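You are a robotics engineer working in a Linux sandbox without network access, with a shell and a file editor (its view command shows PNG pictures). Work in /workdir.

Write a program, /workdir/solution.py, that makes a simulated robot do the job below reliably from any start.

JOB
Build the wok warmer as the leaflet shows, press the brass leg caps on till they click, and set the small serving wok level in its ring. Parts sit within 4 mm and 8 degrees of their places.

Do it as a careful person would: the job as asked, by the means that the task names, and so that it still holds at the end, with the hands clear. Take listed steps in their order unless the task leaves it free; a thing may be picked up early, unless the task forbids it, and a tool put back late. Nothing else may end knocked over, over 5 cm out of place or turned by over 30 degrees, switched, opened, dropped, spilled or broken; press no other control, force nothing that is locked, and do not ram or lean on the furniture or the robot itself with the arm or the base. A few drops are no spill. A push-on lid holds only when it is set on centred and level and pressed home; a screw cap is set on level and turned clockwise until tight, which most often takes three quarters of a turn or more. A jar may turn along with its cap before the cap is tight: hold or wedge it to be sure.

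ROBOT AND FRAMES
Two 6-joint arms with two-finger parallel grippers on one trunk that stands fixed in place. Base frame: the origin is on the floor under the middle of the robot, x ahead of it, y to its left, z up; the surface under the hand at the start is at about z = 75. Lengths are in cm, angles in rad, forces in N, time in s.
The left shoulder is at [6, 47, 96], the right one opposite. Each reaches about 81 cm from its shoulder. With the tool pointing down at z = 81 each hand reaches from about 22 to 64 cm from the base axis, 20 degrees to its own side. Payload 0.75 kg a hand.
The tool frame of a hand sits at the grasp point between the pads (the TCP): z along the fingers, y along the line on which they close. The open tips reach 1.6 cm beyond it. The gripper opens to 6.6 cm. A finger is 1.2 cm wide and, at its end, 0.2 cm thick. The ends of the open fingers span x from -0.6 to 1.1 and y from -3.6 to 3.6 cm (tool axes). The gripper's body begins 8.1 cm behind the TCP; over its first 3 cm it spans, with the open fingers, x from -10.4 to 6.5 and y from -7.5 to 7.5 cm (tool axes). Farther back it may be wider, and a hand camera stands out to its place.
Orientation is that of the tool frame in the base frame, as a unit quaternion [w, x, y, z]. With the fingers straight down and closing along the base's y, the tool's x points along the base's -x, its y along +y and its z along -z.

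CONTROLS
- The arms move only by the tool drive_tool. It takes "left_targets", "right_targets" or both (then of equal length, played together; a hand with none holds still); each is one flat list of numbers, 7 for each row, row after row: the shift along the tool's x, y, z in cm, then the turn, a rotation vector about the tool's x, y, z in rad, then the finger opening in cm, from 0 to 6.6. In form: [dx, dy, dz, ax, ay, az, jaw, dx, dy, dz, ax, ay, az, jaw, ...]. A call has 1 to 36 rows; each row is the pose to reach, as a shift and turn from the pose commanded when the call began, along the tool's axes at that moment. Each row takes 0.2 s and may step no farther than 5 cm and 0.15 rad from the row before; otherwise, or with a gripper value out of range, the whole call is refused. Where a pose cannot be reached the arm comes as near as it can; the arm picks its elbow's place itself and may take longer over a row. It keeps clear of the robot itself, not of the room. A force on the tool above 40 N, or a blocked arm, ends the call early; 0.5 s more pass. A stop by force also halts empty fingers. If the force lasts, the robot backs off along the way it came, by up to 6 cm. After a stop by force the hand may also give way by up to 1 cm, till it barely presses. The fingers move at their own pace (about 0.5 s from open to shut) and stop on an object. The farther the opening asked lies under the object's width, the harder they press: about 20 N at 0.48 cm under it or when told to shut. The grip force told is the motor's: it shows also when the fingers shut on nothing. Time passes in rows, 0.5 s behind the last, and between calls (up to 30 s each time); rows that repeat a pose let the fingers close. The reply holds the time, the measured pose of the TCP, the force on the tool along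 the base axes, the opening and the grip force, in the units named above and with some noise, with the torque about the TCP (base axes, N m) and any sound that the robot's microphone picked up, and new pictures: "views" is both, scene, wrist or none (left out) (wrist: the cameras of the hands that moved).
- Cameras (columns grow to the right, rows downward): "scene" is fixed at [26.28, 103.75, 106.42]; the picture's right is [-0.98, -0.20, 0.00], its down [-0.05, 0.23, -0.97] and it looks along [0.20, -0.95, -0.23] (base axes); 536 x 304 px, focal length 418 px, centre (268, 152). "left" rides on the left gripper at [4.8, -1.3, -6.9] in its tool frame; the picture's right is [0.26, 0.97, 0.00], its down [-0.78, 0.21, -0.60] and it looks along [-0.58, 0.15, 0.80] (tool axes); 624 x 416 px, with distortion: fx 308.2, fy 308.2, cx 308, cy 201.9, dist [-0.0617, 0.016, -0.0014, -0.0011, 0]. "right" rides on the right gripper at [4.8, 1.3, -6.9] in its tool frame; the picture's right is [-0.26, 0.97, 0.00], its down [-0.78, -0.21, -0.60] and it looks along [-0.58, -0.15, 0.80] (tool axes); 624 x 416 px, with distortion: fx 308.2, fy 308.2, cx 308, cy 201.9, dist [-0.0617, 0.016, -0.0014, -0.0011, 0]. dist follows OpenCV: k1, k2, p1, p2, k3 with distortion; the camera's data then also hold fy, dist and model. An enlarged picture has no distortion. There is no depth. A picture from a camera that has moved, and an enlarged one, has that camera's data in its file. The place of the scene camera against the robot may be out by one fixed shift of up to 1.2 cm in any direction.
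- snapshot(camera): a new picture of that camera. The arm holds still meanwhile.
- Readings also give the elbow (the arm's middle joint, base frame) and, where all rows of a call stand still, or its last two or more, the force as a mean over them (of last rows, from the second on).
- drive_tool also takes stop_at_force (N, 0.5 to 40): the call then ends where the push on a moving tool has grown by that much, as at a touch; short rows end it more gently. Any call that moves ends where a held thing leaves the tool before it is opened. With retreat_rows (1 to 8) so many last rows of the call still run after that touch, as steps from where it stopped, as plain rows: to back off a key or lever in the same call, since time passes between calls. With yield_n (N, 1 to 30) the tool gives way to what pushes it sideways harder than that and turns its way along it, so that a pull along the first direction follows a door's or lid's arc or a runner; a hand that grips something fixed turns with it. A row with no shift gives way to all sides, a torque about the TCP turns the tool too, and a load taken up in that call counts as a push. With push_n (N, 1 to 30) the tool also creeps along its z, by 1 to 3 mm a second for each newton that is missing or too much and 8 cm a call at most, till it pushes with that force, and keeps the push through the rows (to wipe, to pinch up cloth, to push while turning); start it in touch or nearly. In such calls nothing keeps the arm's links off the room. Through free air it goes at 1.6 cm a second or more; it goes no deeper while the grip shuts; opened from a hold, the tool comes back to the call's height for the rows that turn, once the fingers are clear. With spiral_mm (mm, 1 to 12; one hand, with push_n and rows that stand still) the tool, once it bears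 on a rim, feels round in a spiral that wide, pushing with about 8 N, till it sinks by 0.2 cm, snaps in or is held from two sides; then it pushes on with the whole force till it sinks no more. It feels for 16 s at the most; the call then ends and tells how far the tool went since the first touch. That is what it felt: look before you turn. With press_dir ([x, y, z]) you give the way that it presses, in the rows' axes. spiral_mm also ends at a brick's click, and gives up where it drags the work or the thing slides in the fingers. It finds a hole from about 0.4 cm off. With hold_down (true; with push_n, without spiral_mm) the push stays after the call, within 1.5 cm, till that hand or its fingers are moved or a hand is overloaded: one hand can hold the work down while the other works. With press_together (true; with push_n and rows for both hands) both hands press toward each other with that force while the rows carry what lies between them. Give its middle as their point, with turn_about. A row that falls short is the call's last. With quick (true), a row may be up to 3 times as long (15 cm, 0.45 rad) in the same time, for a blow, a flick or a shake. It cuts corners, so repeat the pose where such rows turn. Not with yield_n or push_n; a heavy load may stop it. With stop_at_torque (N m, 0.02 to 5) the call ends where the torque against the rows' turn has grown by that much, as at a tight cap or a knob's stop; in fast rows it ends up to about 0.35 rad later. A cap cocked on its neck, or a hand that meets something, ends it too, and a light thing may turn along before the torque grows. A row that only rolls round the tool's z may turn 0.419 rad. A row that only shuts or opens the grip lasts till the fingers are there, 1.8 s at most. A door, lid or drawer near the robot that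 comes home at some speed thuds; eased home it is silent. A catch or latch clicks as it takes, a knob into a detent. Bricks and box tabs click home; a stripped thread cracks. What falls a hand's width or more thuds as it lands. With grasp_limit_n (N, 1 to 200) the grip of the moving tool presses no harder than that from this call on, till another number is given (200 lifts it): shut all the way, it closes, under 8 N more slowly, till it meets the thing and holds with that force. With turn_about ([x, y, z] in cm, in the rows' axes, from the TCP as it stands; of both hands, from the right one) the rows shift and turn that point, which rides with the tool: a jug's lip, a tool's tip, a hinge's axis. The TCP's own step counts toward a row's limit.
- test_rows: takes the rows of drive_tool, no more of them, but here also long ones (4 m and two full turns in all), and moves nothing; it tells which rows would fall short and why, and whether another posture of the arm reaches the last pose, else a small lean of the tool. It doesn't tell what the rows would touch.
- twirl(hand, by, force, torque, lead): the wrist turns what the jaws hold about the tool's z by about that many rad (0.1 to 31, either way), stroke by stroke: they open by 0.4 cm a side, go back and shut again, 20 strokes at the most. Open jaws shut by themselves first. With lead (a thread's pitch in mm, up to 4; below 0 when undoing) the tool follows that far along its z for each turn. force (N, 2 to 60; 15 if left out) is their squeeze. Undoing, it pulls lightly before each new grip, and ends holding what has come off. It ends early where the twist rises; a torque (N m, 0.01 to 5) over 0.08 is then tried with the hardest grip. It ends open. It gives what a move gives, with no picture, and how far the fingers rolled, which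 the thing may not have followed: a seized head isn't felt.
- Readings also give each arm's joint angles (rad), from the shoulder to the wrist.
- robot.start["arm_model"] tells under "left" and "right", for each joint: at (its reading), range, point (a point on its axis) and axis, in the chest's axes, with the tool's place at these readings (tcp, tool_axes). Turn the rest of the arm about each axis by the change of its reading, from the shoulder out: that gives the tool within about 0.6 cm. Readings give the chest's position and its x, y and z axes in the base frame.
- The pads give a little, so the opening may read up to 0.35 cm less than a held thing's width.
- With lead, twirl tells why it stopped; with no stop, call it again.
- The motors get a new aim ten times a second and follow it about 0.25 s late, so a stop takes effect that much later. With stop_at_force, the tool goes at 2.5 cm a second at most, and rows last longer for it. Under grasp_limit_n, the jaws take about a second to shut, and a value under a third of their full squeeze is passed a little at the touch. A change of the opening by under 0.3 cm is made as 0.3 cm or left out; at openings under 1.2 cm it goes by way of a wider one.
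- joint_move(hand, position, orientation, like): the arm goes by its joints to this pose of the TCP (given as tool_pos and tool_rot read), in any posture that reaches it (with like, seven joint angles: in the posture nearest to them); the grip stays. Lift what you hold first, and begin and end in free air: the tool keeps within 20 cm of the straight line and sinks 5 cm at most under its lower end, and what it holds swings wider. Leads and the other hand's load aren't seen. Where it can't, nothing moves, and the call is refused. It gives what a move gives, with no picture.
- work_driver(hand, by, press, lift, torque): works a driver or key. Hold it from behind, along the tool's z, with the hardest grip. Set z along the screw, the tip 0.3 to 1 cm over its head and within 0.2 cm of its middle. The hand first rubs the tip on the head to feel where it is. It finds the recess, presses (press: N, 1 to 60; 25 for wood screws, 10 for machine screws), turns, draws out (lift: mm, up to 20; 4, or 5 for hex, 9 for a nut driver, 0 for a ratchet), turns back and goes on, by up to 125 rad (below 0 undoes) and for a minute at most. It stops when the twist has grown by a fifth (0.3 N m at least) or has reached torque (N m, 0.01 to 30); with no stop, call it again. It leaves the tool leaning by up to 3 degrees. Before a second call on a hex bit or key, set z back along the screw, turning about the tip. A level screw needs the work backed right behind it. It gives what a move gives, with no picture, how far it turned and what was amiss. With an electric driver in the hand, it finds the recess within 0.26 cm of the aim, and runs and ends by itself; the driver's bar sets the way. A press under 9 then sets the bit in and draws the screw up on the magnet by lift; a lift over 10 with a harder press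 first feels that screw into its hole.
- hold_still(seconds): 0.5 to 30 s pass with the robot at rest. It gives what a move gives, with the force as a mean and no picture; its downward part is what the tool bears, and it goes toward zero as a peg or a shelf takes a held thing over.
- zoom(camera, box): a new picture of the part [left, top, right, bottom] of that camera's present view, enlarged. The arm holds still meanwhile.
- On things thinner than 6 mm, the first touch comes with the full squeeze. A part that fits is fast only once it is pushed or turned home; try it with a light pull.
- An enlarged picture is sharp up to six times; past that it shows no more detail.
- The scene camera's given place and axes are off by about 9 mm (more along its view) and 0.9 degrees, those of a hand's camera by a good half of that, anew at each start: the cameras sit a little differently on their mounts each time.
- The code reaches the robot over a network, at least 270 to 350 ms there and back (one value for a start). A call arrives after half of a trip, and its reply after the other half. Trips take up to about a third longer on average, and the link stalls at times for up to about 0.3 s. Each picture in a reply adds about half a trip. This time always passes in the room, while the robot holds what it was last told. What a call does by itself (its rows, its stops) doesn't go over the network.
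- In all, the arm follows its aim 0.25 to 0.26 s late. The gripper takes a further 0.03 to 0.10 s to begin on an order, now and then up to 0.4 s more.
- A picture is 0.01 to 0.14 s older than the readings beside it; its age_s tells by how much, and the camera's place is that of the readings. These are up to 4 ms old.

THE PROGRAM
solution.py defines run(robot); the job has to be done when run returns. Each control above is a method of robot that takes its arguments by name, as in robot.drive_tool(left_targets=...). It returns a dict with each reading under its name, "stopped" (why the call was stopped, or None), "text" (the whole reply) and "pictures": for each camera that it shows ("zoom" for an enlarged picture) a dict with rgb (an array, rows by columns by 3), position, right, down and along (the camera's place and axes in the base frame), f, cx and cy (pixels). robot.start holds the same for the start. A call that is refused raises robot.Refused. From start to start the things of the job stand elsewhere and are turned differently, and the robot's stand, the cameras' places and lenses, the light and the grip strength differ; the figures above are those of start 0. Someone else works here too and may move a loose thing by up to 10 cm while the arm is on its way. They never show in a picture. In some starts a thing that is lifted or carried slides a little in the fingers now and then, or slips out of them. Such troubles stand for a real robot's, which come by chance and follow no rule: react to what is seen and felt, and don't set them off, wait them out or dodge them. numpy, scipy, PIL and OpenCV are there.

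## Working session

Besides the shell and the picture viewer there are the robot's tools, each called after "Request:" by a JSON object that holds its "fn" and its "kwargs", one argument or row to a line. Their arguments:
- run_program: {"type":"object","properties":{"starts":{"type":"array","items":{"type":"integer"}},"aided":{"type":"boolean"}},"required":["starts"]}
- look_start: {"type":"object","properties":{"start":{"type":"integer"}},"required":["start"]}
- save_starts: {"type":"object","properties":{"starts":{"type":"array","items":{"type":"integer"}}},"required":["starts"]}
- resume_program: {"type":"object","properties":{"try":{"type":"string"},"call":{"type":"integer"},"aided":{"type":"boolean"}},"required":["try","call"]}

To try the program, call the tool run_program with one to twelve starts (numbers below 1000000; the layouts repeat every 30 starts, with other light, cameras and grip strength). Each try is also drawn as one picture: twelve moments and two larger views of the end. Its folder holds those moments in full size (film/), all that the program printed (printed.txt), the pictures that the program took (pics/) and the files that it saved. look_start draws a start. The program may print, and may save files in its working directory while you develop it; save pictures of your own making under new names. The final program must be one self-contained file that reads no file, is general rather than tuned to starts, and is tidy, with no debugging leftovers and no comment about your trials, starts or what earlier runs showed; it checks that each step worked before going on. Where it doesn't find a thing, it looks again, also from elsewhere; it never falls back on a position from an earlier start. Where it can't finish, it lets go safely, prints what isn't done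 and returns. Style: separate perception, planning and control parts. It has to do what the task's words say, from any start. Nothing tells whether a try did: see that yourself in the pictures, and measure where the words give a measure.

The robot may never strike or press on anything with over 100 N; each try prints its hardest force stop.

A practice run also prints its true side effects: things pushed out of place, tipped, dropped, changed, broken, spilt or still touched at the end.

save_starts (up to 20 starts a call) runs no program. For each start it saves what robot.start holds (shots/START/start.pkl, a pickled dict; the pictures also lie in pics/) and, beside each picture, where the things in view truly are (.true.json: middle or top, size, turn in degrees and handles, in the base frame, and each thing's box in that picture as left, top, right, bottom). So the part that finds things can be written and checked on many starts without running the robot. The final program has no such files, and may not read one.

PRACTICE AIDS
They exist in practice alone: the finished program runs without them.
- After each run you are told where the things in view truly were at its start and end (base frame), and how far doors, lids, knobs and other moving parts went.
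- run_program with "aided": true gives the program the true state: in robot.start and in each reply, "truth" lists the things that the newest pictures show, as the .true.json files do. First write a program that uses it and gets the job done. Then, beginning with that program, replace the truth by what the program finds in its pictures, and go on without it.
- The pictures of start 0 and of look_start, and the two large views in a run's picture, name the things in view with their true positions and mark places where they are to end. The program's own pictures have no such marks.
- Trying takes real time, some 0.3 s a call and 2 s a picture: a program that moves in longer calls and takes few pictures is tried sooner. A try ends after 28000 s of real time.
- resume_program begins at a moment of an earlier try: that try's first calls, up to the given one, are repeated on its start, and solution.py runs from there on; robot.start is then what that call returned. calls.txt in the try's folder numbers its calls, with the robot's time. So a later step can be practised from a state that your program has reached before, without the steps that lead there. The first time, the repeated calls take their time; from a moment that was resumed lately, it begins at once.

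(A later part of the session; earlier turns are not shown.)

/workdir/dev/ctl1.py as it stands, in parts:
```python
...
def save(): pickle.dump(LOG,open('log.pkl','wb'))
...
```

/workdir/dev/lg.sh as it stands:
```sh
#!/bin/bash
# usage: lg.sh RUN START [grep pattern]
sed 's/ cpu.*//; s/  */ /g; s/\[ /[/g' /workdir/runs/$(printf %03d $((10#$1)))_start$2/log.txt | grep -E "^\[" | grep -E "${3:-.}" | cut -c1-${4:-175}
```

```bash
cd /workdir; cat src/75_scout.py src/52_search.py
```

```text
# ----------------------------------------------------------------------------
# Looking round: where to put the cameras, and what they tell of the world
# ----------------------------------------------------------------------------

class Scout:
    """Moves the hand cameras about and keeps the world up to date."""

    def __init__(self, rig, world):
        self.rig, self.world = rig, world
        self.calibration = Calibration(arm.chain for arm in rig.arms)
        self.relief = np.full(4, 0.2)

    def travel(self, arm, poses):
        """Takes the hand to the first of these poses that it finds a way to; if it is hemmed in, it rises first."""
        router = Router(self.world, arm)
        path = next(filter(None, map(router.route, poses)), None)
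        if not path and poses and router.clearance(arm.q) < Router.MARGIN:
            jaw, arm.jaw = arm.jaw, min(arm.jaw, arm.opening)
            arm.move([router.above(arm.q, 6)], pace=0.3)
            arm.jaw = jaw
            path = next(filter(None, map(router.route, poses)), None)
        if not path:
            raise Trouble(f"the {arm.side} arm finds no way")
        arm.move(path)

    def go(self, arm, poses):
        """Takes the open hand to the first of these poses that is in the clear."""
        if not self.world.is_loaded(arm):
            arm.jaw = Hand.WIDEST
        self.travel(arm, list(islice(filter(Router(self.world, arm).allows, poses), 12)))

    def park(self, arm):
        """Takes a hand out of the way; the other one first, if that bars its path and is empty."""
        other = self.rig.other(arm)
        if is_parked(arm):
            return
        if not (is_parked(other) or self.world.is_loaded(other) or Router(self.world, arm).route(rest_pose(arm.chain))):
            self.go(other, [rest_pose(other.chain)])
        self.go(arm, [rest_pose(arm.chain)])

    def stances(self, arm, target, distance, facing=None, pitch=0.1):
        """Poses from which the arm's camera sees the target, the nearest to the wish first."""
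        radial = azimuth(target - arm.chain.shoulder)
        facing = radial if facing is None else facing
        changes = grid((0, 4, 9, 15), np.linspace(-1.5, 1.5, 11), np.linspace(-0.8, 0.8, 9))
        order = np.argsort(((changes / (6, 0.6, 0.3)) ** 2).sum(1))
        return (view_pose(arm.chain, target, distance + d, facing + f, pitch + p) for d, f, p in changes[order])

    def look_at(self, arm, target, distance, **wish):
        self.go(arm, self.stances(arm, np.asarray(target, float), distance, **wish))
        return self.rig.look(arm)

    def sight_base(self, arm, view):
        """Finds the base in a fresh view and learns from it about the arm."""
        world, fits = self.world, []
        believed = world.base.pose if world.base else np.eye(4)
        if self.calibration.sightings:
            doubt = self.calibration.doubt(arm.chain, arm.q)
            if np.linalg.norm(doubt[:3]) < 1.5:
                fits.append(world.fit_base(view, believed, doubt))
        if not fits or fits[0].support < 0.55:
            fits += find_base(view, world.assembly(), yaw_of(believed))
        fits = [fit for fit in fits if fit.support > 0.42 and fit.seen > 0.55]
        if not fits:
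            return False
        fit = best_of(fits)
        self.calibration.add(arm.chain, arm.q, fit)
        world.place_base(quarter_near(self.calibration.base_pose(), believed))
        if not any(plate.mounted for plate in world.all_of(PLATE)):
            self.find_open_side(relief(view, quarter_near(fit.pose, world.base.pose), world.solids(world.base)))
        return True

    def find_open_side(self, seen):
        """Turns the base so that its open side is the one that has looked most even."""
        self.relief = np.where(np.isnan(seen), self.relief, 0.6 * self.relief + 0.4 * seen)
        quarters = self.relief.argmin() - Base.OPEN
        self.relief = np.roll(self.relief, -quarters)
        self.world.place_base(self.world.base.pose @ turn_z(quarters * np.pi / 2))

    def seek_base(self, arm):
        """Looks where the base was seen last, then all over the middle of the table."""
        places = [self.world.base.pose[:2, 3]] if self.world.base else []
        for x, y in places + [(48, 8), (40, -2), (40, 20), (56, 0), (56, 18), (46, -14), (46, 30)]:
            self.go(arm, self.stances(arm, np.array([x, y, TABLE]), 33))
            if self.sight_base(arm, self.rig.look(arm, margin=0.5)):
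                return
        raise Trouble("the base is nowhere to be seen")

    def calibrate(self, arm, count):
        """Looks at the base from the stances of which least is known."""
        self.seek_base(arm)
        choices = grid((21, 26, 33), np.linspace(-1.8, 1.8, 9), np.linspace(-0.5, 0.55, 6), (230, 390))
        for _ in range(count):
            target = self.world.base.centre
            radial = azimuth(target - arm.chain.shoulder)
            poses = np.array([view_pose(arm.chain, target, d, radial + f, p, (u, 115)) for d, f, p, u in choices])
            joints = arm.chain.joints(poses)
            doubts = [np.linalg.norm(self.calibration.doubt(arm.chain, q)[:3]) if slack > 0.1 else np.inf
                      for q, slack in zip(joints, arm.chain.slack(poses))]
            if not any(map(Router(self.world, arm).allows, poses)):
                return
            self.go(arm, poses[np.argsort(np.abs(np.array(doubts) - 1.0))])
            choices = choices[~(np.abs(joints - arm.q).max(1) < 0.35)]
            if not self.sight_base(arm, self.rig.look(arm, margin=0.3)):
                self.seek_base(arm)

    def refine(self, thing, views, twists, count=4):
        """Fits a thing, near where it is believed to be, to the views that show it best."""
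        points, solids = thinned(thing.cloud, 40), self.world.solids(thing)
        merits = [view.shows(points).mean() ** 2 / np.linalg.norm(view.eye - thing.centre) for view in views]
        best = [views[k] for k in np.argsort(merits)[::-1][:count] if merits[k] > 0.3 * max(merits)]
        return fit_shape(thing.shape, best or views[:1], thing.pose, twists, solids)

    def spots(self, shape, centre, reach, ghosts=()):
        """A grid of points on the floor at which an unknown thing may lie; at `ghosts` something else has been mistaken for it."""
        places = grid(*[np.arange(-r, r, shape.cell) + c for c, r in zip(centre, np.broadcast_to(reach, 2))], (TABLE,))
        places = places[self.world.contains(places)]
        if not isinstance(shape, Board):
            places[:, 2] = self.world.floor(places)
            taken = [(other.centre, 0.8 * other.shape.radius + 0.3) for other in self.world.things
                     if isinstance(other.shape, Turned) and (other.shape is shape or not other.mounted)]
            for point, radius in taken + [(ghost, 1.5) for ghost in ghosts]:
                places = places[level_distance(places, point) > radius]
        return places

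    def search(self, shape, views, centre, reach, restings, count=1, ghosts=()):
        """Up to `count` things of this shape, not known yet, that the views show on the floor within `reach` of the centre."""
        places = self.spots(shape, centre, reach, ghosts)
        tilt = 0.003 if isinstance(shape, Board) else min(0.12, 0.4 / shape.size)
        suspects = suspect(shape, views, restings, [places] * len(restings), 1.5 * shape.size, count + 2)
        return self.sift(shape, views, suspects, freedom((0.4, 0.4, 0.25), (tilt, tilt, 0.1)))[:count]

    def search_perches(self, shape, views, centre, count, ghosts):
        """The like for things near the centre that lean against others or lie on top of them."""
        places, terrain = self.spots(shape, centre, 14, ghosts), self.world.terrain(centre, 15 + shape.size)
        restings, perches = shape.leanings(), []
        for cloud in apply(np.array(restings), shape.cloud[np.random.default_rng(0).permutation(len(shape.cloud))[:160]]):
            perches.append(np.c_[places[:, :2], (terrain(places[:, None] + cloud) - cloud[:, 2] + cloud[:, 2].min()).max(1)])
        suspects = suspect(shape, views, restings, perches, min(1.5 * shape.size, 3.0), count + 7)
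        return self.sift(shape, views, suspects, freedom(0.25 + 0.06 * shape.size, 0.12))[:count]

    def sift(self, shape, views, suspects, twists):
        """The things that come of fitting each suspect's poses, the likeliest first."""
        found = []
        for score, poses in suspects:
            fit = best_of([self.refine(Thing(shape, T), views, twists) for T in poses])
            thing = Thing(shape, fit.pose)
            if fit.support > 0.3 and self.world.has_room_for(thing):
                found.append((fit.support * score, thing))
        things = [thing for _, thing in sorted(found, key=lambda pair: -pair[0])]
        return [thing for k, thing in enumerate(things) if all(np.linalg.norm(thing.centre - other.centre) > 1 for other in things[:k])]

    def berthed(self, shape, views):
        """Things of this shape, not known yet, that sit in a rack or in their place on the base, if aslant."""
        world, found = self.world, []
        slants = [np.eye(4)] + [turned @ shift(z=0.6) @ turn_x(0.22) @ shift(z=-0.55) @ inverse(turned) for turned in turns_about_z(8)]
        for T in [world.boards[0].pose @ rack for rack in RACKS.get(shape, [])] + [world.base.pose @ T for T in DESIGN[shape][1]]:
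            if all(level_distance(other.centre, T[:3, 3]) > 2 for other in world.all_of(shape)):
                fit = best_of([self.refine(Thing(shape, T @ slant), views, freedom(0.2, 0.05)) for slant in slants])
                if fit.support > 0.5 and fit.seen > 0.3:
                    found.append(Thing(shape, fit.pose))
        return found

    def follow_boards(self, views):
        """Moves a board, with all that lies on it, if the views show that it has been pushed."""
        for board in self.world.boards:
            fit = self.refine(board, views, freedom((0.8, 0.8, 0.1), (0.003, 0.003, 0.03)))
            change = levelled(fit.pose) @ inverse(board.pose)
            if fit.support > 0.6 and fit.seen > 0.3 and level_distance(apply(change, board.cloud), board.cloud).max() > 0.5:
                for thing in self.world.things + [board]:
                    if not thing.mounted and (np.abs(apply(inverse(board.pose), thing.centre)[:2]) < board.shape.half).all():
                        thing.pose = change @ thing.pose

    def look_round(self, arm, centre, offsets, facing):
        return [self.look_at(arm, (*(centre[:2] + offset), TABLE + 1), 28, facing=facing + 0.02 * offset[1])
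                for offset in np.array(offsets, float)]

    def find_board(self, arm, shape, side):
        """Looks over the board that lies to this side of the base; gives the views."""
        front, back = self.world.front, self.world.back
        centre, views = np.array([(front + back) / 2, self.world.base.pose[1, 3] + 28 * side]), []
        reach = (back - front) / 2 - shape.half[0] + 3, 16
        for offsets in ([(-15, -8), (-15, 8), (4, 8), (4, -8)], [(-6, 0), (12, 0), (-6, 16 * side), (-6, -16 * side)]):
            views += self.look_round(arm, centre, offsets, -0.15 * side)
            found = self.search(shape, views, centre, reach, shape.standing())
            if found:
                T = found[0].pose
                self.world.boards.append(Thing(shape, levelled(T)))
                return views
        raise Trouble(f"the {shape.name} is nowhere to be seen")

    def take_stock(self, views, board, wanted):
        """Adds the things on and round a board that are still missing; tells whether all are there now."""
        for shape, count in wanted.items():
            for rack in RACKS.get(shape, []):
                thing = Thing(shape, board.pose @ rack)
                if all(level_distance(other.centre, thing.centre) > 2 for other in self.world.all_of(shape)):
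                    if self.refine(thing, views, freedom(0.15, 0.015)).support > 0.25:
                        self.world.things.append(thing)
            for restings in (shape.standing(), shape.restings()):
                missing = count - len(self.world.all_of(shape))
                if missing > 0:
                    self.world.things += self.search(shape, views, board.pose[:2, 3], board.shape.half + 11, restings, missing)
        return all(len(self.world.all_of(shape)) >= count for shape, count in wanted.items())

    def find_clutter(self, views):
        """Strongly coloured stuff on the bare table, such as cloth, which the fingers are to keep out of."""
        cells = grid(np.arange(self.world.front, self.world.back, 0.5), np.arange(-70, 60, 0.5), (TABLE + 0.5,))
        cells = cells[self.world.floor(cells, 1.5) == TABLE]
        cells = cells[self.world.obstacles().tree.query(cells)[0] > 1.2]
        coloured, shown = np.zeros((2, len(cells)))
        for view in views:
            pixels = view.project(cells)[None]
            colours = sample(view.colours(1.6), pixels)[0]
            shown += view.is_free(pixels)[0]
            coloured += view.is_free(pixels)[0] & (colours @ GREEN > 0.25)
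        cells = cells[(coloured > 1) & (coloured == shown)]
        self.world.clutter = np.vstack([cells, cells + UP])

    def survey(self):
        """Finds the boards and all parts but the caps; gives the views of the parts board."""
        (left, right), world = self.rig.arms, self.world
        views = self.find_board(right, PARTS_BOARD, -1)
        board = world.boards[0]
        centre, (length, width) = board.pose[:3, 3], board.shape.half
        world.front, world.back, world.right = centre[0] - length - 4, centre[0] + length + 4, centre[1] - width - 14
        for offsets, facing in (([(13, -9), (14, 5), (-3, -17), (-5, 15)], 0.2), ([(-18, 0), (0, 0), (17, -13), (15, 13)], 0.6),
                                ([(-16, -18), (-16, 18), (5, 22), (5, -22), (19, 0)], -0.3)):
            views += self.look_round(right, centre, offsets, facing)
            if self.take_stock(views, board, {CELL: 1, COLLAR: 1, HOLDER: 1, PLATE: 3, LEG: 4}):
                break
        self.find_clutter(views)
        self.park(right)
        wok_views = self.find_board(left, WOK_BOARD, 1)
        board = world.boards[1]
        world.left = board.pose[1, 3] + board.shape.half[1] + 8
        for offsets in ([(-10, 0), (10, 0)], [(-10, -15), (10, -15), (0, 15)]):
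            wok_views += self.look_round(left, board.pose[:3, 3], offsets, -0.1)
            if self.take_stock(wok_views, board, {RING: 1, WOK: 1}):
                break
        world.unknown_top = TABLE
        return views
# ----------------------------------------------------------------------------
# Perception: sweeping a shape over the table to find where it may lie
# ----------------------------------------------------------------------------

def edge_evidence(shape, T, view, shifts):
    """For the shape at T moved by each of the shifts: how clearly the view has edges along its outline, and the share of it in sight."""
    outline = Outline(shape, T, view, cropped=False)
    some = slice(None, None, outline.offered // 36 + 1)
    pixels = view.project(outline.points[some, None] + shifts)
    rightward, downward = (sample(slope, pixels) for slope in view.slopes(5 * shape.cell))
    tints = outline.tints[some] * (shape is not RING or tilt_of(T) < 0.1)  # aslant, the dark ring catches the light
    across, along = (contrast_of(rightward * way[some, None, :1] + downward * way[some, None, 1:], tints)
                     for way in (outline.across, outline.along))
    clear, shown = (across - np.abs(along)) / (np.abs(across) + np.abs(along) + shape.faint), view.is_free(pixels)
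    return (clear * shown).mean(0), shown.mean(0)


def steeliness(view, points):
    """From 0 to 1, how much the view looks bright and colourless, as a leg does, at a two-dimensional array of points."""
    colours = sample(view.colours(1.6), view.project(points))
    return np.clip((colours.min(-1) - 4.3) / 0.3, 0, 1) * np.clip((0.3 - np.ptp(colours, axis=-1)) / 0.12, 0, 1)


def leg_evidence(shape, T, view, shifts):
    """The like for a fallen leg. Its edges are faint, but it mostly shines paler than what lies on both sides of it."""
    points = apply(T, grid((0,), (0,), np.r_[-1.6, 10.6, np.linspace(0.4, 7.4, 8)]))[:, None] + shifts
    aside = 1.25 * unit(np.cross(T[:3, 2], view.eye - points))
    left, middle, right = (sample(view.colours(1.6), view.project(points + k * aside)).min(-1) for k in (-1, 0, 1))
    paler = np.clip((middle - np.maximum(left, right)) / 0.2, 0, 1) * view.is_free(view.project(points))
    clear, shown = edge_evidence(shape, T, view, shifts)
    return steeliness(view, points[2:]).mean(0) * (clear + 0.4 * (paler[2:].mean(0) - 0.3 * paler[:2].sum(0))), shown


def is_fallen_leg(shape, T):
    return shape is LEG and tilt_of(T) > 0.6


def unevenness(view, T, radius):
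    """How far the brightness of a round face at T departs from a smooth shading; 0 if the view hardly shows its underside."""
    local = grid(*[np.linspace(-radius, radius, 17)] * 2, (0,))
    local = local[(level_distance(local, (0, 0)) < radius) & view.shows(apply(T, local))]
    if len(local) < 80 or unit(view.eye - T[:3, 3]) @ T[:3, 2] > -0.4:
        return 0.0
    terms = np.array([local[:, 0] ** i * local[:, 1] ** j for i in range(3) for j in range(3 - i)]).T
    brightness = sample(view.colours(1.6), view.project(apply(T, local))[None])[0].mean(1)
    return np.std(brightness - terms @ np.linalg.lstsq(terms, brightness, rcond=None)[0])


def is_belied(shape, T, views):
    """Whether the faces of a shape at T look other than they should, however well its edges fit."""
    if is_fallen_leg(shape, T):
        return max(steeliness(view, apply(T, segment(0 * UP, 7.8 * UP, 12)[0])[None]).mean() for view in views) < 0.6
    return shape is HOLDER and max(unevenness(view, T, 2.3) for view in views) > 0.053


def sweep(shape, resting, view, places):
    """How well a view bears out the shape, lying as `resting` on each of the places, and how much that view counts there."""
    evidence, found = leg_evidence if is_fallen_leg(shape, resting) else edge_evidence, np.zeros((2, len(places)))
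    tiles = places[:, :2] // 10 @ (100, 1)
    centres = view.project(places + apply(resting, shape.middle))
    for tile in np.unique(tiles[(np.abs(centres - view.size / 2) < view.size / 2 + 6 * shape.size).all(1)]):
        here = tiles == tile
        middle = places[here].mean(0)
        nearness = 25 / max(np.linalg.norm(middle - view.eye), 20)
        found[:, here] = nearness * np.array(evidence(shape, pose(middle) @ resting, view, places[here] - middle))
    return found


def suspect(shape, views, restings, places, apart, count):
    """The spots, so far apart, at which the views most suggest the shape: for each, how much, and its likeliest poses.

    For each resting there is an array of places; these arrays differ in height alone.
    """
    sums = np.zeros((len(restings), 2, len(places[0])), np.float32)
    for view in views:
        for total, resting, here in zip(sums, restings, places):
            total += sweep(shape, resting, view, here)
    scores = sums[:, 0] / (sums[:, 1] + 0.6)
    best, found = scores.max(0), []
    while len(found) < count and best.max(initial=0) > 0.11:
        k = best.argmax()
        likely = np.argsort(-scores[:, k])[:10 if shape in (RING, WOK) else 3]
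        found.append((best[k], [pose(places[i][k]) @ restings[i] for i in likely]))
        best[level_distance(places[0], places[0][k]) < apart] = 0
    return found
```

```bash
cd /workdir/dev; ./lg.sh 030 76 . 230 | awk -F'[][ ]' '$2>=425 && $2<=505' | cut -c1-230 | head -90
```

```text
[426 912s] gauge 0.10 0.17 0.11 moved [0.04 -0.86 0.05 1.28 3.72 -0.08] off place [-0.26 -1.24 0.08 0.64 4.41 -0.07] | 0.78/26[-0.01 -0.02 -0.03 0.08] 0.67/234[0.08 0.03 0. 0. ]
[426 912s] TROUBLE the leg is not where it was | persist:2722 mount:2810 check:2656
[426 912s] FIND leg [46.87 8.09 80.77] 4
[435 933s] search leg [40.7 -6.2 76.2] t87 [45.1 4.3 77. ] t86 [48.1 -7. 75.6] t89
[440 969s] study 0.37 moved [-9.54 0.37 0.24 14.03 175.63 -0.43] xyz [35.85 -6.29 76.14] tilt 89.3 yaw -93.4 | 
[440 969s] study rejected
[445 981s] study 0.47 moved [0. 0. 0. 0. 0. 0.] xyz [44.45 -0.35 76.69] tilt 86.5 yaw 171.8 | 
[445 981s] study rejected
[450 994s] study 0.32 moved [-7.52 0.49 0.64 12.83 177.47 2. ] xyz [45.27 -6.9 76.12] tilt 89.3 yaw -93.5 | 
[450 994s] study rejected
[450 994s] search_perches leg [38.6 -4.6 77.7] t71 [36.5 -2.7 80.4] t40 [41.5 -3.3 80. ] t48
[454 1032s] study 0.23 moved [0. 0. 0. 0. 0. 0.] xyz [42.88 -5.78 76.18] tilt 71.5 yaw -105.7 | 
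[454 1032s] study rejected
[458 1041s] study 0.31 moved [0. 0. 0. 0. 0. 0.] xyz [38.33 -5.06 76.81] tilt 39.8 yaw -145.0 | 
[458 1041s] study rejected
[462 1050s] study 0.32 moved [0. 0. 0. 0. 0. 0.] xyz [44.26 -5.46 76.87] tilt 48.4 yaw -129.1 | 
[462 1050s] study rejected
[481 1091s] search leg [45.3 6.1 76.7] t91 [42.3 -6.5 75.8] t90 [69.8 -6. 76.2] t88
[485 1129s] study 0.46 moved [0. 0. 0. 0. 0. 0.] xyz [44.47 1.44 76.74] tilt 90.5 yaw 170.0 | 
[485 1129s] study rejected
[490 1142s] study 0.36 moved [0.19 -0.14 0.16 -0.04 -0.66 -0.51] xyz [37.81 -6.36 76.02] tilt 89.8 yaw 86.4 | 
[490 1142s] study rejected
[494 1151s] study 0.33 moved [-0.52 0.37 0.23 3.23 -0.06 1.84] xyz [69.41 -0.94 76.31] tilt 91.4 yaw 0.0 | 
[494 1151s] study rejected
[494 1151s] search_perches leg [40.6 -2.3 82.2] t78 [43.1 -5.2 77.2] t88 [44.6 6.9 78.1] t71
[498 1191s] study 0.46 moved [0. 0. 0. 0. 0. 0.] xyz [45.04 -3.29 81.16] tilt 77.8 yaw -102.8 | 
[498 1191s] study rejected
[502 1201s] study 0.20 moved [7.87 0.42 0.15 4.49 -177.29 0.49] xyz [46.32 -4.56 77.2 ] tilt 89.4 yaw 95.0 | 
[502 1201s] study rejected
```

```bash
cd /workdir/dev; ./lg.sh 030 76 . 260 | awk -F'[][ ]' '$2>=370 && $2<=427' | cut -c1-260 | head -60; echo; ./lg.sh 030 76 'study 0\.[4-9]' 200 | awk -F'[][ ]' '$2>=427' | head -50; ./lg.sh 030 76 . 200 | tail -5
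```

```text
[370 808s] gauge 0.79 moved [-0.03 0.03 0.01 0.24 0.1 -0.42] off place [-0.05 -0.12 1.69 0.1 0.43 -0.24] | 0.60/74[-0.01 -0.05 -0.09 0.22] 0.66/261[0.1 0.03 -0.03 0.12] 0.57/248[0.04 -0.01 0.06 0.07]
[376 820s] lower hand off [-0. 0.07 0.47 -0.2 -0.41 -0.37]
[378 821s] gauge 0.76 moved [-0.04 0.01 -0.02 -0.1 0.41 0.4 ] off place [-0.04 0.07 0.43 -0.32 0.01 0.03] | 0.67/68[-0.02 -0.04 -0.09 0.1 ] 0.65/255[0.09 0.05 -0.04 0.12]
[378 821s] thread True
[379 823s] seat True hand off [0.01 0.12 0.02 -0.08 -0.42 -0.22] force [3.6 6.6 7.6]
[384 830s] gauge 0.70 moved [-0.02 -0.01 0.03 0.3 1.05 0.2 ] off place [-0.01 0.11 0.05 0.22 0.63 -0.01] | 0.63/109[-0.02 -0.03 -0.07 -0.04] 0.67/263[0.09 0.06 -0.05 0.11]
[384 830s] STATE leg
[384 830s] TAKE leg right xyz [62.26 -12.93 75.9 ] tilt 0.0 yaw -3.5 pitch 30/30 cost 2.2 to xyz [46.77 9.39 76. ] tilt 0.0 yaw 170.1
[387 839s] inspect 0.79 moved [-0.2 -0.06 -0.02 0.06 -0.13 -0. ] xyz [62.06 -12.99 75.88] tilt 0.1 yaw -3.5 | 
[394 850s] clasp width 1.30 off [0.01 0. 0. -0.13 0.05 0.5 ]
[400 864s] gauge 0.87 moved [0.03 0.06 0.12 1.03 -0.83 0.03] off place [-0.12 0.01 3.71 0.29 -1.75 -0.01] | 0.78/12[-0.01 0.01 -0.01 0.03] 0.61/266[0.07 -0.04 0.07 0.16]
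[410 886s] gauge 0.87 moved [-0.07 -0.03 -0.1 0.1 -0.03 -0.03] off place [0.03 0.48 3.46 1.2 -0.7 0.01] | 0.00/1[0. 0. 0. 0.] 0.67/249[0.08 0.04 0.02 0.03] 0.63/266[0.07 -0.01 0.07 0.17]
[416 897s] lower hand off [-0.07 -0.07 0.67 -0.13 0.47 -0. ]
[418 898s] gauge 0.88 moved [0.1 0.08 0.03 0.98 -0.61 0.01] off place [0.03 0. 0.66 0.85 -0.14 0. ] | 0.69/24[0.02 0.04 0.03 0.09] 0.64/235[0.05 0.04 0. -0.03]
[418 898s] thread True
[421 904s] seat True hand off [-0.3 -0.38 0.03 -0.64 0.68 0. ] force [-9.6 -14.9 6.8]
[426 912s] gauge 0.10 0.17 0.11 moved [0.04 -0.86 0.05 1.28 3.72 -0.08] off place [-0.26 -1.24 0.08 0.64 4.41 -0.07] | 0.78/26[-0.01 -0.02 -0.03 0.08] 0.67/234[0.08 0.03 0. 0. ]
[426 912s] TROUBLE the leg is not where it was | persist:2722 mount:2810 check:2656
[426 912s] FIND leg [46.87 8.09 80.77] 4

[445 981s] study 0.47 moved [0. 0. 0. 0. 0. 0.] xyz [44.45 -0.35 76.69] tilt 86.5 yaw 171.8 | 
[485 1129s] study 0.46 moved [0. 0. 0. 0. 0. 0.] xyz [44.47 1.44 76.74] tilt 90.5 yaw 170.0 | 
[498 1191s] study 0.46 moved [0. 0. 0. 0. 0. 0.] xyz [45.04 -3.29 81.16] tilt 77.8 yaw -102.8 | 
[507 1215s] study 0.50 moved [0. 0. 0. 0. 0. 0.] xyz [45.15 2.46 76.55] tilt 70.9 yaw -172.6 | 
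[759 1930s] study 0.41 moved [0.56 -1.31 -0.19 -2.09 0.04 -1.38] xyz [70.8 -4.54 75.69] tilt 88.2 yaw -179.4 | 
[768 1981s] study 0.40 moved [1.13 -0.07 0.05 -0.14 -2.41 -0.26] xyz [47.43 -35.37 75.86] tilt 91.2 yaw -93.7 | 
[776 1999s] study 0.40 moved [-7.61 0.43 0.01 11.01 176.66 0.1 ] xyz [41.86 -35.07 75.93] tilt 87.5 yaw -93.6 | 
[788 2044s] study 0.40 moved [-8.01 0.45 0.23 10.66 177.49 -0.53] xyz [34. -34.59 76.03] tilt 87.5 yaw -93.6 | 
[873 2348s] study 0.41 moved [0.34 -0.48 -0.09 0.99 -0.03 2.05] xyz [70.72 2.7 75.69] tilt 88.5 yaw -179.7 | 
[987 2766s] study 0.42 moved [0.87 1.4 0.05 -3.76 0.08 -3.25] xyz [71.27 -2.1 75.69] tilt 86.9 yaw -178.7 | 
[1074 3099s] study 0.40 moved [-7.53 0.42 -0.11 10.97 178.52 0.94] xyz [40.38 -34.96 75.83] tilt 87.7 yaw -93.6 | 
[1095 3170s] study 0.41 moved [0.02 -7.97 0.63 -176.09 10.57 -0.87] xyz [70.41 -2.53 76.49] tilt 90.7 yaw -2.5 | 
[1112 3244s] study 0.40 moved [-7.46 0.4 0.13 10.36 178.57 0.37] xyz [42.88 -35.15 76.13] tilt 89.1 yaw -93.2 | 
[1246 3724s] study 0.41 moved [0. 0. 0. 0. 0. 0.] xyz [50.45 -15.94 76.79] tilt 93.3 yaw -5.1 | 
[1296 3919s] study 0.40 moved [-7.83 0.45 0.16 11.25 174.13 1.01] xyz [40.7 -34.97 75.84] tilt 86.0 yaw -93.8 | 
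[1327 4014s] study 0.40 moved [0.46 -9.77 0.27 -177.77 2.82 -4.56] xyz [70.61 -2.82 76.31] tilt 89.4 yaw -1.1 | 
[1410 4336s] study 0.40 moved [0. 0. 0. 0. 0. 0.] xyz [45.17 -33.78 75.72] tilt 88.4 yaw -93.3 | 
[1468 4535s] study 0.46 moved [-4.69 -0.44 6.73 -19.72 -175.33 -5.53] xyz [67.05 -8.13 81.68] tilt 143.9 yaw -97.9 | 
[1489 4610s] study 0.53 moved [-0.33 -0.06 -0.08 -0.78 0.02 -0.25] xyz [44.35 9.36 76.73] tilt 90.3 yaw 1.2 | 
[1503 4649s] study 0.47 moved [0.16 -0.21 0.32 -9.93 -0.42 -1.15] xyz [34.14 0.18 76.32] tilt 21.2 yaw 171.0 | 
[1508 4686s] study 0.48 moved [0. 0. 0. 0. 0. 0.] xyz [43.81 -0.16 77.04] tilt 90.9 yaw -179.9 | 
[1526 4763s] study 0.43 moved [0. 0. 0. 0. 0. 0.] xyz [45.47 1.83 75.85] tilt 77.7 yaw -176.7 | 
[1564 4874s] study 0.40 moved [1.3 1.39 -0.18 -2.89 -0.06 -4.67] xyz [71.44 14.36 75.89] tilt 87.8 yaw -3.1 | 
[1572 4923s] study 0.42 moved [0. 0. 0. 0. 0. 0.] xyz [44.88 9.48 76.11] tilt 39.4 yaw -17.6 | 
[1603 5017s] study 0.40 moved [1.11 1.05 0.1 -1.69 -0.08 -5.35] xyz [70.8 -7.24 76.03] tilt 89.1 yaw -1.4 | 
[1608 5030s] study 0.43 moved [0.22 1.1 0. -1.29 0.03 0.73] xyz [70.39 5.62 75.85] tilt 90.3 yaw 178.3 | 
[1618 5089s] study 0.42 moved [0. 0. 0. 0. 0. 0.] xyz [45.39 4.13 76.08] tilt 56.7 yaw -164.9 | 
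[1716 5448s] study 0.45 moved [-0.19 -7.65 0.56 -178.83 18.14 -0.43] xyz [70.32 -1.65 76.28] tilt 94.6 yaw -6.7 | 
[1733 5519s] study 0.41 moved [-9.36 0.51 0.3 -10.27 -176.9 0.31] xyz [29.48 -34.34 76.17] tilt 92.6 yaw -93.0 | 
[1729 5511s] study rejected
[1733 5519s] study 0.41 moved [-9.36 0.51 0.3 -10.27 -176.9 0.31] xyz [29.48 -34.34 76.17] tilt 92.6 yaw -93.0 | 
[1733 5519s] study rejected
[1733 5519s] TROUBLE a leg is nowhere to be seen | mount:2806 next_move:2789 candidates:2780 find:2345
[1733 5519s] Traceback (most recent call last):
```

```bash
cd /workdir; cat dev/t3.py; cat src/70_world.py | sed -n 1,150p
```

```text
_trace(Calibration,'add',lambda r,s,c,q,f:'%s surprise %.1f sup %.2f seen %.2f base %s'%(c.side,r,f.support,f.seen,_p(s.base_pose())))
_trace(Rig,'look'); _trace(Rig,'enlarge')
def _world(w): return dict(things=[(_NAMES[id(t.shape)],t.pose,t.mounted) for t in w.things],boards=[b.pose for b in w.boards],clutter=w.clutter,front=w.front,back=w.back,right=w.right,left=w.left)
def _d(a,b): d=difference(a,b); return np.r_[d[:3],np.degrees(d[3:])]
_CTX=dict(fits=None,place=None)
_fit_shape=fit_shape
def fit_shape(shape,views,guess,twists,solids=()):
    f=_fit_shape(shape,views,guess,twists,solids)
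    if _CTX['fits'] is not None: _CTX['fits'].append((shape,views,guess,twists,f))
    return f
def _true(th):
    c=[t for t in _STATE['truth'] or [] if isinstance(t,dict) and t['name'].endswith(th.shape.name.split()[-1])]
    if not c: return ''
    t=min(c,key=lambda t:np.linalg.norm(t['centre']-th.centre)); return ' TRUE d%s tilt %s'%(np.round(th.centre-t['centre'],1),t['tilt'])
def _fits(owner,name):
    f0=getattr(owner,name)
    def g(s,*a,**k):
        _CTX['fits']=[]; th=([x for x in a if isinstance(x,Thing)]+[s.world.base])[0]; was=th.pose
        try: return f0(s,*a,**k)
        finally:
            F=_CTX['fits']; _CTX['fits']=None
            if name=='study': F=sorted(F,key=lambda x:-x[4].support-0.2*np.log(x[4].count))[:1]
            if name!='anchor': _log(name,world=_world(s.world),index=s.world.things.index(th),fits=[dict(views=v,guess=g_,twists=tw,pose=f.pose,support=f.support) for sh,v,g_,tw,f in F[:1]])
            if name=='anchor': _CTX['anchor']=' '.join('%.2f/%d%s'%(f.support,f.count,_d(f.pose,was)[[0,1,2,5]]) for *_,f in F)+(' BASE MOVED' if th.pose is not was else '')
            else:
                extra='off place %s'%_d(th.pose,like(_CTX['place'].pose,th.pose,th.shape)) if name=='gauge' and _CTX['place'] else _p(th.pose)+_true(th)
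                _say(' ',name,*['%.2f'%f.support for *_,f in F],'moved',_d(th.pose,was),extra,'|',_CTX.pop('anchor',''))
    setattr(owner,name,g)
for _n in('inspect','study','gauge','anchor'): _fits(Inspector,_n)
def _before(owner,name,show):
    f0=getattr(owner,name)
    def g(*a,**k): show(*a,**k); return f0(*a,**k)
    setattr(owner,name,g)
def _take(s,m): _log('take',world=_world(s.world),index=s.world.things.index(m.thing),start=m.start,end=m.end,side=m.arm.side); _say('TAKE',m.thing.shape.name,m.arm.side,_p(m.thing.pose),'pitch %.0f/%.0f cost %.1f'%(180-np.degrees(tilt_of(m.start)),180-np.degrees(tilt_of(m.end)),m.cost)+' shallow'*m.grips.shallow,'to',_p(m.place.pose))
_before(Worker,'take',_take)
_before(Worker,'deliver',lambda s,m:(_CTX.update(place=m.place),s.world.hold.deliveries and _say('AGAIN to',_p(m.place.pose))))
_before(Worker,'nudge',lambda s,m:_say('NUDGE',m.arm.side,'top' if m.on_top else 'side',m.start[:3,3],m.end[:3,3]))
_before(Worker,'draw',lambda s,d:_say('DRAW',d.arm.side,d.way,d.length))
_before(Inspector,'find',lambda s,sh,n,c:(_CTX.update(near=n),_say('FIND',sh.name,n,c)))
def _lookup(s,shape,views):
    _log('confirm',world=_world(s.world),shape=shape,views=views,near=_CTX['near'],truth=_STATE.get('all'))
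_before(Scout,'berthed',_lookup)
def _list(r): return ' '.join('%s t%.0f%s'%(t.centre.round(1),np.degrees(tilt_of(t.pose)),_true(t)) for t in r)
_trace(Scout,'search',lambda r,s,sh,*a:'-' if isinstance(sh,Board) else '%s %s'%(sh.name,_list(r)),keep=False)
_trace(Scout,'search_perches',lambda r,s,sh,*a:'%s %s'%(sh.name,_list(r)),keep=False)
_trace(Scout,'berthed',lambda r,s,sh,*a:'%s %s'%(sh.name,_list(r)) if r else '-',keep=False)
_trace(Inspector,'study',lambda r,s,t:'-' if r else 'rejected',keep=False)
_trace(Planner,'transfer',lambda r,s,t,g,n=0:'-' if r and r.cost<20 else 'detour' if r else (_log('noplan',world=_world(s.world),index=s.world.things.index(t),goal=g.local),'none')[1],keep=False)
_before(Job,'note',lambda s,t:_say('TROUBLE',t,'|',*['%s:%d'%(f.name,f.lineno) for f in traceback.extract_tb(t.__traceback__) if f.name!='g'][-4:]))
_trace(Worker,'clasp',lambda r,s,a,T,g:'width %.2f off %s'%(a.opening,_d(a.pose,T)),keep=False)
_trace(Worker,'seat',lambda r,s,p:'%s hand off %s force %s'%(r,_off(s,p),s.world.hold.arm.force),keep=False)
_trace(Worker,'thread',lambda r,s,p:r,keep=False)
_trace(Worker,'lower',lambda r,s,p,h,hs=():'hand off %s'%_off(s,p) if len(hs)>1 else '-',keep=False)
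def _off(s,p): h=s.world.hold; T=h.arm.pose@h.in_hand; return _d(T,like(p.pose,T,h.thing.shape))
_before(Worker,'press',lambda s,a,T,most:_say('PRESS',most,a.side,'pitch %.0f'%(180-np.degrees(tilt_of(T)))))
_trace(Arm,'push',lambda r,s,T,f:'-' if f[2]==0 or s.opening>0.1 else '%s tip %s force %s'%(f[2],apply(s.pose,[.35,0,1.63]),s.force),keep=False)
_trace(Job,'survey',lambda r,s:(_log('world',**_world(s.world)),len(s.world.things))[1],keep=False)
def _save(job,name):
    c=job.scout.calibration
    pickle.dump(dict(world=_world(job.world),studied=[t.studied for t in job.world.things],cal=(c.state,c.prior,c.covariance,[(s[0].side,*s[1:]) for s in c.sightings]),
        arms=[(a.aim,a.way,a.jaw,a.chain.given_mount,a.chain.shoulder) for a in job.rig.arms],relief=job.scout.relief,start=_plain({k:v for k,v in job.rig.robot.start.items() if k!='truth'})),open(name,'wb'))
def _load(robot,name):
    S=pickle.load(open(name,'rb'));now=robot.start;robot.start=S['start']
    for p in robot.start['pictures'].values(): p['rgb']=np.zeros((416,624,3),np.uint8)
    job=Job(robot);w=job.world;W=S['world'];G=globals()
    w.things=[Thing(G[n],T,m,st) for (n,T,m),st in zip(W['things'],S['studied'])];w.base=w.things[0];w.boards=[Thing(b,T) for b,T in zip((PARTS_BOARD,WOK_BOARD),W['boards'])]
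    for k in('clutter','front','back','right','left'): setattr(w,k,W[k])
    w.unknown_top=TABLE;c=job.scout.calibration;c.state,c.prior,c.covariance=S['cal'][:3];c.sightings=[(getattr(job.rig,s[0]).chain,*s[1:]) for s in S['cal'][3]];job.scout.relief=S['relief']
    for k,(a,v) in enumerate(zip(job.rig.arms,S['arms'])): a.aim,a.way,a.jaw=v[:3];a.chain.set_errors(c.state[18*k:18*k+18]);a.read(now)
    return job
def _mark(s,shape,place):
    if not s.world.hold: _save(s,'state_%d.pkl'%_STATE['n']); _say('STATE',shape.name)
_before(Job,'mount',_mark)
_RESUME=None
def run(robot):
    robot=_Recorder(robot); note='done'
    job=_load(robot,_RESUME) if _RESUME else Job(robot)
    try:
        if not _RESUME: job.get_ready()
        job.build(); job.finish()
    except Exception: note=traceback.format_exc()[-200:]; _say(traceback.format_exc())
    _log('end',world=_world(job.world))
    print(note,sum(t.mounted for t in job.world.things),'cpu %.0f'%time.process_time(),'MB',__import__('resource').getrusage(0).ru_maxrss//1024)
# ----------------------------------------------------------------------------
# Planning: what is where, and paths that keep clear of it
# ----------------------------------------------------------------------------

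@dataclass(eq=False)
class Thing:
    shape: Shape
    pose: np.ndarray
    mounted: bool = False
    studied: bool = False  # whether a close look has shown which way up it lies
    lost: bool = False  # whether it has turned out not to be at its pose

    @property
    def centre(self):
        return apply(self.pose, self.shape.middle)

    @property
    def cloud(self):
        return apply(self.pose, self.shape.cloud)

    @property
    def solids(self):
        return moved(self.pose, self.shape.solids)


@dataclass
class Place:
    """Where a part may be set down, in the frame of the base if that is given. It first meets its counterpart `mouth` above that."""

    local: np.ndarray
    mouth: float = 0.0
    base: Thing = None

    @property
    def pose(self):
        return self.base.pose @ self.local if self.base else self.local


@dataclass
class Hold:
    """A thing in a hand."""

    arm: Arm
    thing: Thing
    grips: "Grips"
    in_hand: np.ndarray  # the thing's pose in the tool's frame
    origin: Place
    deliveries: int = 0  # how often the hand has set out with it

    def follow(self):
        self.thing.pose = self.arm.pose @ self.in_hand


class World:
    """The things found so far. Until the table has been surveyed, all below `unknown_top` counts as taken."""

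    def __init__(self):
        self.things, self.boards = [], []
        self.base = self.hold = None
        self.clutter = np.zeros((0, 3))
        self.unknown_top = TABLE + 12.0
        self.front, self.back, self.right, self.left = 22.0, 74.0, -65.0, 65.0

    def all_of(self, shape):
        return [thing for thing in self.things if thing.shape is shape]

    def loose(self, shape):
        return [thing for thing in self.all_of(shape) if not thing.mounted]

    def is_loaded(self, arm):
        return self.hold is not None and self.hold.arm is arm

    def forget_parts(self):
        self.things, self.boards, self.clutter, self.unknown_top = [self.base], [], np.zeros((0, 3)), TABLE + 12.0

    def contains(self, points):
        return ((points[:, :2] > (self.front - 1, self.right)) & (points[:, :2] < (self.back, self.left))).all(1)

    def place_base(self, T):
        """Moves the base, and all that is mounted on it."""
        if self.base is None:
            self.base = Thing(BASE, T, mounted=True)
            self.things.append(self.base)
        back, self.base.lost = np.linalg.inv(self.base.pose), False
        for thing in self.things:
            if thing.mounted:
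                thing.pose = T @ back @ thing.pose

    def assembly(self):
        if self.base is None:
            return BASE
        return Assembly([(inverse(self.base.pose) @ thing.pose, thing.shape) for thing in self.things if thing.mounted], (BASE, LEG, RING))

    def fit_base(self, view, guess, twists):
        loose = [solid for thing in self.things if not thing.mounted for solid in thing.solids]
        return fit_shape(self.assembly(), [view], guess, twists, loose)

    def floor(self, points, margin=0.0):
        heights = np.full(points.shape[:-1], TABLE)
        for board in self.boards:
            local = apply(inverse(board.pose), points)
            heights[(np.abs(local[..., :2]) < board.shape.half + margin).all(-1)] = TABLE + Board.THICKNESS
        if self.base:
            on_base = np.linalg.norm(points[..., :2] - self.base.pose[:2, 3], axis=-1) < Base.RADIUS + margin
            heights[on_base] = TABLE + Base.FLOOR
        return heights

    def terrain(self, centre, reach, *left_out):
        """A function that tells the height of what lies at points within reach of the centre."""
        cell, corner = 0.25, centre[:2] - reach
        count = int(2 * reach / cell)

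        def cells(points):
            return tuple(np.moveaxis(np.clip(np.round((points[..., :2] - corner) / cell), 0, count - 1).astype(int), -1, 0))

        floor = self.floor(grid(*[c + cell * np.arange(count) for c in corner], (0,))).reshape(count, count)
        points, tops = self.obstacles(*left_out).points, np.zeros((count, count))
        np.maximum.at(tops, cells(points), points[:, 2])
        heights = np.maximum(floor, cv2.morphologyEx(tops, cv2.MORPH_CLOSE, np.ones((3, 3))))
        return lambda points: heights[cells(points)]

    def solids(self, *left_out):
        return [solid for thing in self.things + self.boards if thing not in left_out for solid in thing.solids]

    def has_room_for(self, thing):
        """Whether nothing that is known already takes up the middle of this thing."""
        blocks = [(place, solid) for place, solid in self.solids(thing) if isinstance(solid, Hull)]
        return (all(solid.distance(apply(inverse(place), thing.centre)) > -0.15 for place, solid in blocks)
                and all(np.linalg.norm(other.centre - thing.centre) > 1.2 for other in self.all_of(thing.shape) if other is not thing))

    def obstacles(self, *left_out):
        return Obstacles(self, [self.clutter] + [thing.cloud for thing in self.things + self.boards if thing not in left_out])


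class Obstacles:
    """Distances from a hand, or from what it holds, to the things of the world as they lie now."""

    FAR = 2.5

    def __init__(self, world, clouds):
        self.world = world
        self.points = np.vstack([np.zeros((1, 3))] + clouds)
        self.tree = cKDTree(self.points)
        self.top = self.points[:, 2].max()

    def over_floor(self, points):
        """From sets of points (..., n, 3) to the floor, to what leans at the back and to the robot's trunk."""
        floor = np.maximum(self.world.floor(points, 0.1), self.world.unknown_top)
        x, z = points[..., 0], points[..., 2]
        back, trunk = self.world.back + 0.25 * (z - TABLE) - x, np.maximum(x - 18.3, np.minimum(x - 14.0, z - 84.5))
```

```bash
cd /workdir/runs/030_start76; ls pics | awk -F_ '$1>=415 && $1<=432' ; sed -n 415,430p calls.txt | cut -c1-260; cat /workdir/src/60_control.py
```

```text
415_zoom.json
415_zoom.png
417_right.json
417_right.png
418_zoom.json
418_zoom.png
425_right.json
425_right.png
426_zoom.json
426_zoom.png
432_right.json
432_right.png
415 895.3 s drive_tool
416 896.9 s drive_tool
417 898.0 s drive_tool
418 898.5 s zoom
419 901.0 s drive_tool
420 902.6 s drive_tool
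421 904.3 s drive_tool
422 906.2 s drive_tool
423 907.7 s drive_tool
424 910.6 s drive_tool
425 911.6 s drive_tool
426 912.2 s zoom
427 918.5 s drive_tool
428 921.2 s drive_tool
429 922.2 s drive_tool
430 924.7 s drive_tool
# ----------------------------------------------------------------------------
# Control: moving soft, rubbing joints to where they are wanted
# ----------------------------------------------------------------------------

class Trouble(Exception):
    """A step did not go as planned and has to be looked at afresh."""


class Arm:
    """One arm. `aim` is what the motors are told; friction leaves each joint a `BAND` behind it."""

    BAND = np.array([3.0, 13.0, 7.5, 3.0, 3.5, 3.0]) * 1e-3
    STIFFNESS = np.array([43.0, 265.0, 227.0, 10.4, 37.0, 10.4]) * 100  # N cm per rad

    def __init__(self, rig, side):
        self.rig, self.side = rig, side
        self.chain = Kinematics(side, rig.robot.start)
        self.first_picture = rig.robot.start["pictures"][side]
        self.read(rig.robot.start)
        self.aim, self.way = self.q.copy(), np.zeros(6)
        self.jaw = Hand.WIDEST

    def read(self, reply):
        self.q = self.chain.joints_of_reply(reply)
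        self.opening = reply[self.side + "_width"]
        self.force = np.array(reply.get(self.side + "_mean force", reply[self.side + "_wrist_force"]))

    @property
    def pose(self):
        return self.chain.tool(self.q)

    def rows_needed(self, a, b):
        step = difference(self.chain.forward(b), self.chain.forward(a))
        swing = np.abs(b - a).max() / (0.16 * np.clip(min(a[2], b[2]) + 0.1, 0.5, 1))  # a stretched arm swings most
        return max(np.linalg.norm(step[:3]) / 4.2, np.linalg.norm(step[3:]) / 0.115, swing)

    def send(self, aims, rests=1, **options):
        """Plays joint aims as rows of drive_tool; tells why it ended early, or None."""
        rows, last = [], self.aim
        for aim in aims:
            count = max(int(np.ceil(self.rows_needed(last, aim))), 1)
            rows += [last + (aim - last) * (k + 1) / count for k in range(count)]
            last = aim
        rows += [last] * rests
        while rows:
            origin, targets = inverse(self.chain.forward(self.aim)), []
            for aim in rows[:36]:
                step = origin @ self.chain.forward(aim)
                if np.linalg.norm(rotation_vector(step)) > 2.0:
                    break
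                targets.append([*step[:3, 3], *rotation_vector(step), self.jaw])
            reply = self.rig.call("drive_tool", **{self.side + "_targets": np.ravel(targets).tolist()}, **options)
            self.aim, rows = rows[len(targets) - 1], rows[len(targets):]
            if reply["stopped"] or "out of reach" in reply["text"]:
                self.aim, self.way = self.q.copy(), np.zeros(6)
                return reply["stopped"] or "out of reach"
        return None

    def follow(self, path, pace=1.0, rests=1, free=True, **options):
        """Takes the joints through `path`, leading each by its friction.

        `pace` is the share of the top speed, for all or for each point. After a `free` move, what is left
        between aim and joint is taken as the motors' own error, and the next move starts from it.
        """
        start, last, aim, aims = self.q, self.q, self.aim, []
        for q, speed in zip(path, np.broadcast_to(pace, len(path))):
            moving = np.abs(q - last) > 0.0008
            self.way = np.where(moving, np.sign(q - last), self.way)
            count = max(int(np.ceil(self.rows_needed(last, q) / speed)), 1)
            aims += [np.where(moving, last + (q - last) * (k + 1) / count + self.way * self.BAND, aim) for k in range(count)]
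            last, aim = np.where(moving, q, last), aims[-1]
        stopped = self.send(aims, rests, **options)
        if free and not stopped:
            slid = (np.abs(self.q - start) > 0.002) & (last != start)
            self.aim = np.where(slid, self.q + self.way * self.BAND, np.clip(self.aim, self.q - self.BAND, self.q + self.BAND))
        return stopped

    def move(self, path, pace=1.0, rests=1, **options):
        """Follows a path through free air."""
        stopped = self.follow(path, pace, rests, **options)
        miss = np.linalg.norm(self.pose[:3, 3] - self.chain.tool(path[-1])[:3, 3])
        if stopped or miss > 2.0:
            raise Trouble(f"the {self.side} arm did not arrive ({stopped or 'held back'})")

    def joints_near(self, T, point, lever):
        """Joints that bring a point of the hand to its place at pose T, turning no big joint back by a hair.

        A wrong turn of the hand counts as much as the shift that it makes at the end of `lever`.
        """
        here = apply(self.pose, point)
        weights = np.repeat([1, lever], 3) / 0.02
        error = weights * np.r_[apply(T, point) - here, difference(T, self.pose)[3:]]
        J = weights[:, None] * self.chain.jacobian(self.q + self.chain.offsets, here)
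        usable = np.ones(6, bool)
        for _ in range(3):
            step = np.linalg.lstsq(np.vstack([J * usable, np.eye(6) / 0.1]), np.r_[error, np.zeros(6)], rcond=None)[0]
            usable[:3] &= ~((step * self.way < 0) & (np.abs(step) < (0.003, 0.012, 0.012, 0, 0, 0)))[:3]
        return self.q + step * usable

    def creep(self, T, point, lever=3.3, free=True):
        """A short and exact move, too slow to set the arm swinging."""
        q = self.joints_near(T, point, lever)
        self.follow([q], pace=min(0.12, self.rows_needed(self.q, q) / 3.5 + 1e-6), rests=0, free=free)

    def settle(self, T, point, lever=3.3, within=0.09, blocked=np.inf):
        """Creeps until a point of the hand is at its place, unless it stays `blocked` far off; tells how far off it is."""
        for _ in range(3):
            self.creep(T, point, lever)
            miss = np.linalg.norm(apply(self.pose, point) - apply(T, point))
            if not within < miss < blocked:
                break
        return miss

    def slide(self, T, pace=0.3):
        """A straight move."""
        poses = straight(self.pose, T)
        if self.chain.slack(poses).min() < -0.05:
            raise Trouble(f"the {self.side} arm can't reach so far")
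        self.move(self.chain.joints(poses), pace, rests=0)

    def strain(self, force):
        """How far the aims have to lie beyond the joints for the hand to push with this force."""
        return force @ self.chain.jacobian(self.q, self.chain.forward(self.q)[:3, 3])[:3] / self.STIFFNESS

    def push(self, T, force, rows=3):
        """Holds the hand to the pose T while it pushes with a force."""
        aim = self.chain.joints(T) + self.strain(force)
        self.way = np.sign(aim - self.q)
        return self.send(np.linspace(self.aim, aim + self.way * self.BAND, rows + 1)[1:])

    def relax(self):
        """Stops pushing: no aim is left farther from its joint than friction holds."""
        eased = np.clip(self.aim, self.q - self.BAND, self.q + self.BAND)
        if np.abs(eased - self.aim).max() > 0.001:
            self.send(np.linspace(self.aim, eased, 5)[1:])

    def grip(self, opening):
        self.jaw = float(np.clip(opening, 0, Hand.WIDEST))
        self.send([self.aim])


class Rig:
    """The robot: both arms and their cameras."""

    def __init__(self, robot):
        self.robot = robot
        self.left, self.right = Arm(self, "left"), Arm(self, "right")
        self.arms = (self.left, self.right)
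        self.reply, self.clicks = robot.start, 0

    def other(self, arm):
        return self.right if arm is self.left else self.left

    def call(self, name, **arguments):
        self.reply = getattr(self.robot, name)(**arguments)
        self.clicks += any(sound in str(self.reply.get("heard")) for sound in ("snap", "click"))
        if "left_tool_pos" in self.reply:
            for arm in self.arms:
                arm.read(self.reply)
        return self.reply

    def view(self, arm, picture, margin):
        other = self.other(arm)
        return View(picture, arm.chain.camera(arm.q), moved(arm.pose, Hand.fingers(arm.opening)),
                    moved(other.pose, Hand.solids(other.opening)), margin)

    def look(self, arm, margin=0.08):
        arm.send([], rests=1, views="wrist")
        return self.view(arm, self.reply["pictures"][arm.side], margin)

    def enlarge(self, arm, points, border):
        """A picture of just that part of the arm's view in which these points lie, with a border (cm) round them."""
        whole = self.view(arm, arm.first_picture, 0.0)
        pixels = np.clip(whole.project(points), 0, whole.size)
        half = np.ptp(pixels, axis=0) / 2 + whole.focal * border / np.linalg.norm(points.mean(0) - whole.eye)
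        half = np.clip((half / whole.size).max(), 1 / 12, 1 / 2) * whole.size
        centre = np.clip((pixels.min(0) + pixels.max(0)) / 2, half, whole.size - half)
        picture = self.call("zoom", camera=arm.side, box=np.r_[centre - half, centre + half].astype(int).tolist())["pictures"]["zoom"]
        view = self.view(arm, picture, 0.08)
        swing = inverse(arm.chain.forward(arm.q) @ arm.chain.given_mount) @ given_camera_pose(picture)
        view.camera = view.camera @ pose(rotation=swing[:3, :3])
        return view
```

```bash
cd /workdir/runs/030_start76/pics; python -c "
from PIL import Image
n=['417_right','418_zoom','425_right','426_zoom']
S=Image.new('RGB',(1248,832))
for k,f in enumerate(n): S.paste(Image.open(f+'.png').resize((624,416)),(624*(k%2),416*(k//2)))
S.save('/workdir/m.png')"; cd /workdir/dev; for s in 112 69 70 71 72 73 74 75 76 77 78 79; do ./lg.sh 030 $s 'seat' 200 | awk '{print}' | python -c "
import sys,re
for l in sys.stdin:
    m=re.findall(r'\[([^\]]*)\]',l)
    o=[float(x) for x in m[1].split()]; f=[float(x) for x in m[2].split()]
    if (o[0]**2+o[1]**2)**.5>0.25: print($s,l.strip())
"; done
```

```text
70 [495 1021s] seat True hand off [0.03 0.28 0.08 0.1 0.15 0. ] force [1.9 5.7 8.3]
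70 [891 1799s] seat True hand off [-0.28 0.31 -0. 0.43 0.61 0.01] force [-5.9 5. 1.5]
71 [456 948s] seat True hand off [0.1 0.29 0.03 0.25 -0.27 -0. ] force [2.6 4. 7.4]
73 [481 1034s] seat True hand off [0.29 0.29 0.11 0.16 -0.12 0. ] force [3.1 8.1 5.9]
74 [676 1357s] seat False hand off [0.08 0.24 1. 1.39 0.54 0.01] force [5.8 11.1 0.1]
75 [508 1020s] seat True hand off [0.22 0.23 0.12 -0.04 -0.44 -0. ] force [1.4 1.6 8.6]
76 [421 904s] seat True hand off [-0.3 -0.38 0.03 -0.64 0.68 0. ] force [-9.6 -14.9 6.8]
79 [194 473s] seat True hand off [0.1 0.23 0.09 0.47 -0.23 0. ] force [-6.6 -10.1 5.2]
79 [414 858s] seat True hand off [0.11 0.25 0.02 0.79 -0.24 0. ] force [-0.1 0.4 4.9]
79 [689 1361s] seat False hand off [0.16 0.47 0.98 1.22 -0.7 0.01] force [4.5 12.2 7.3]
```

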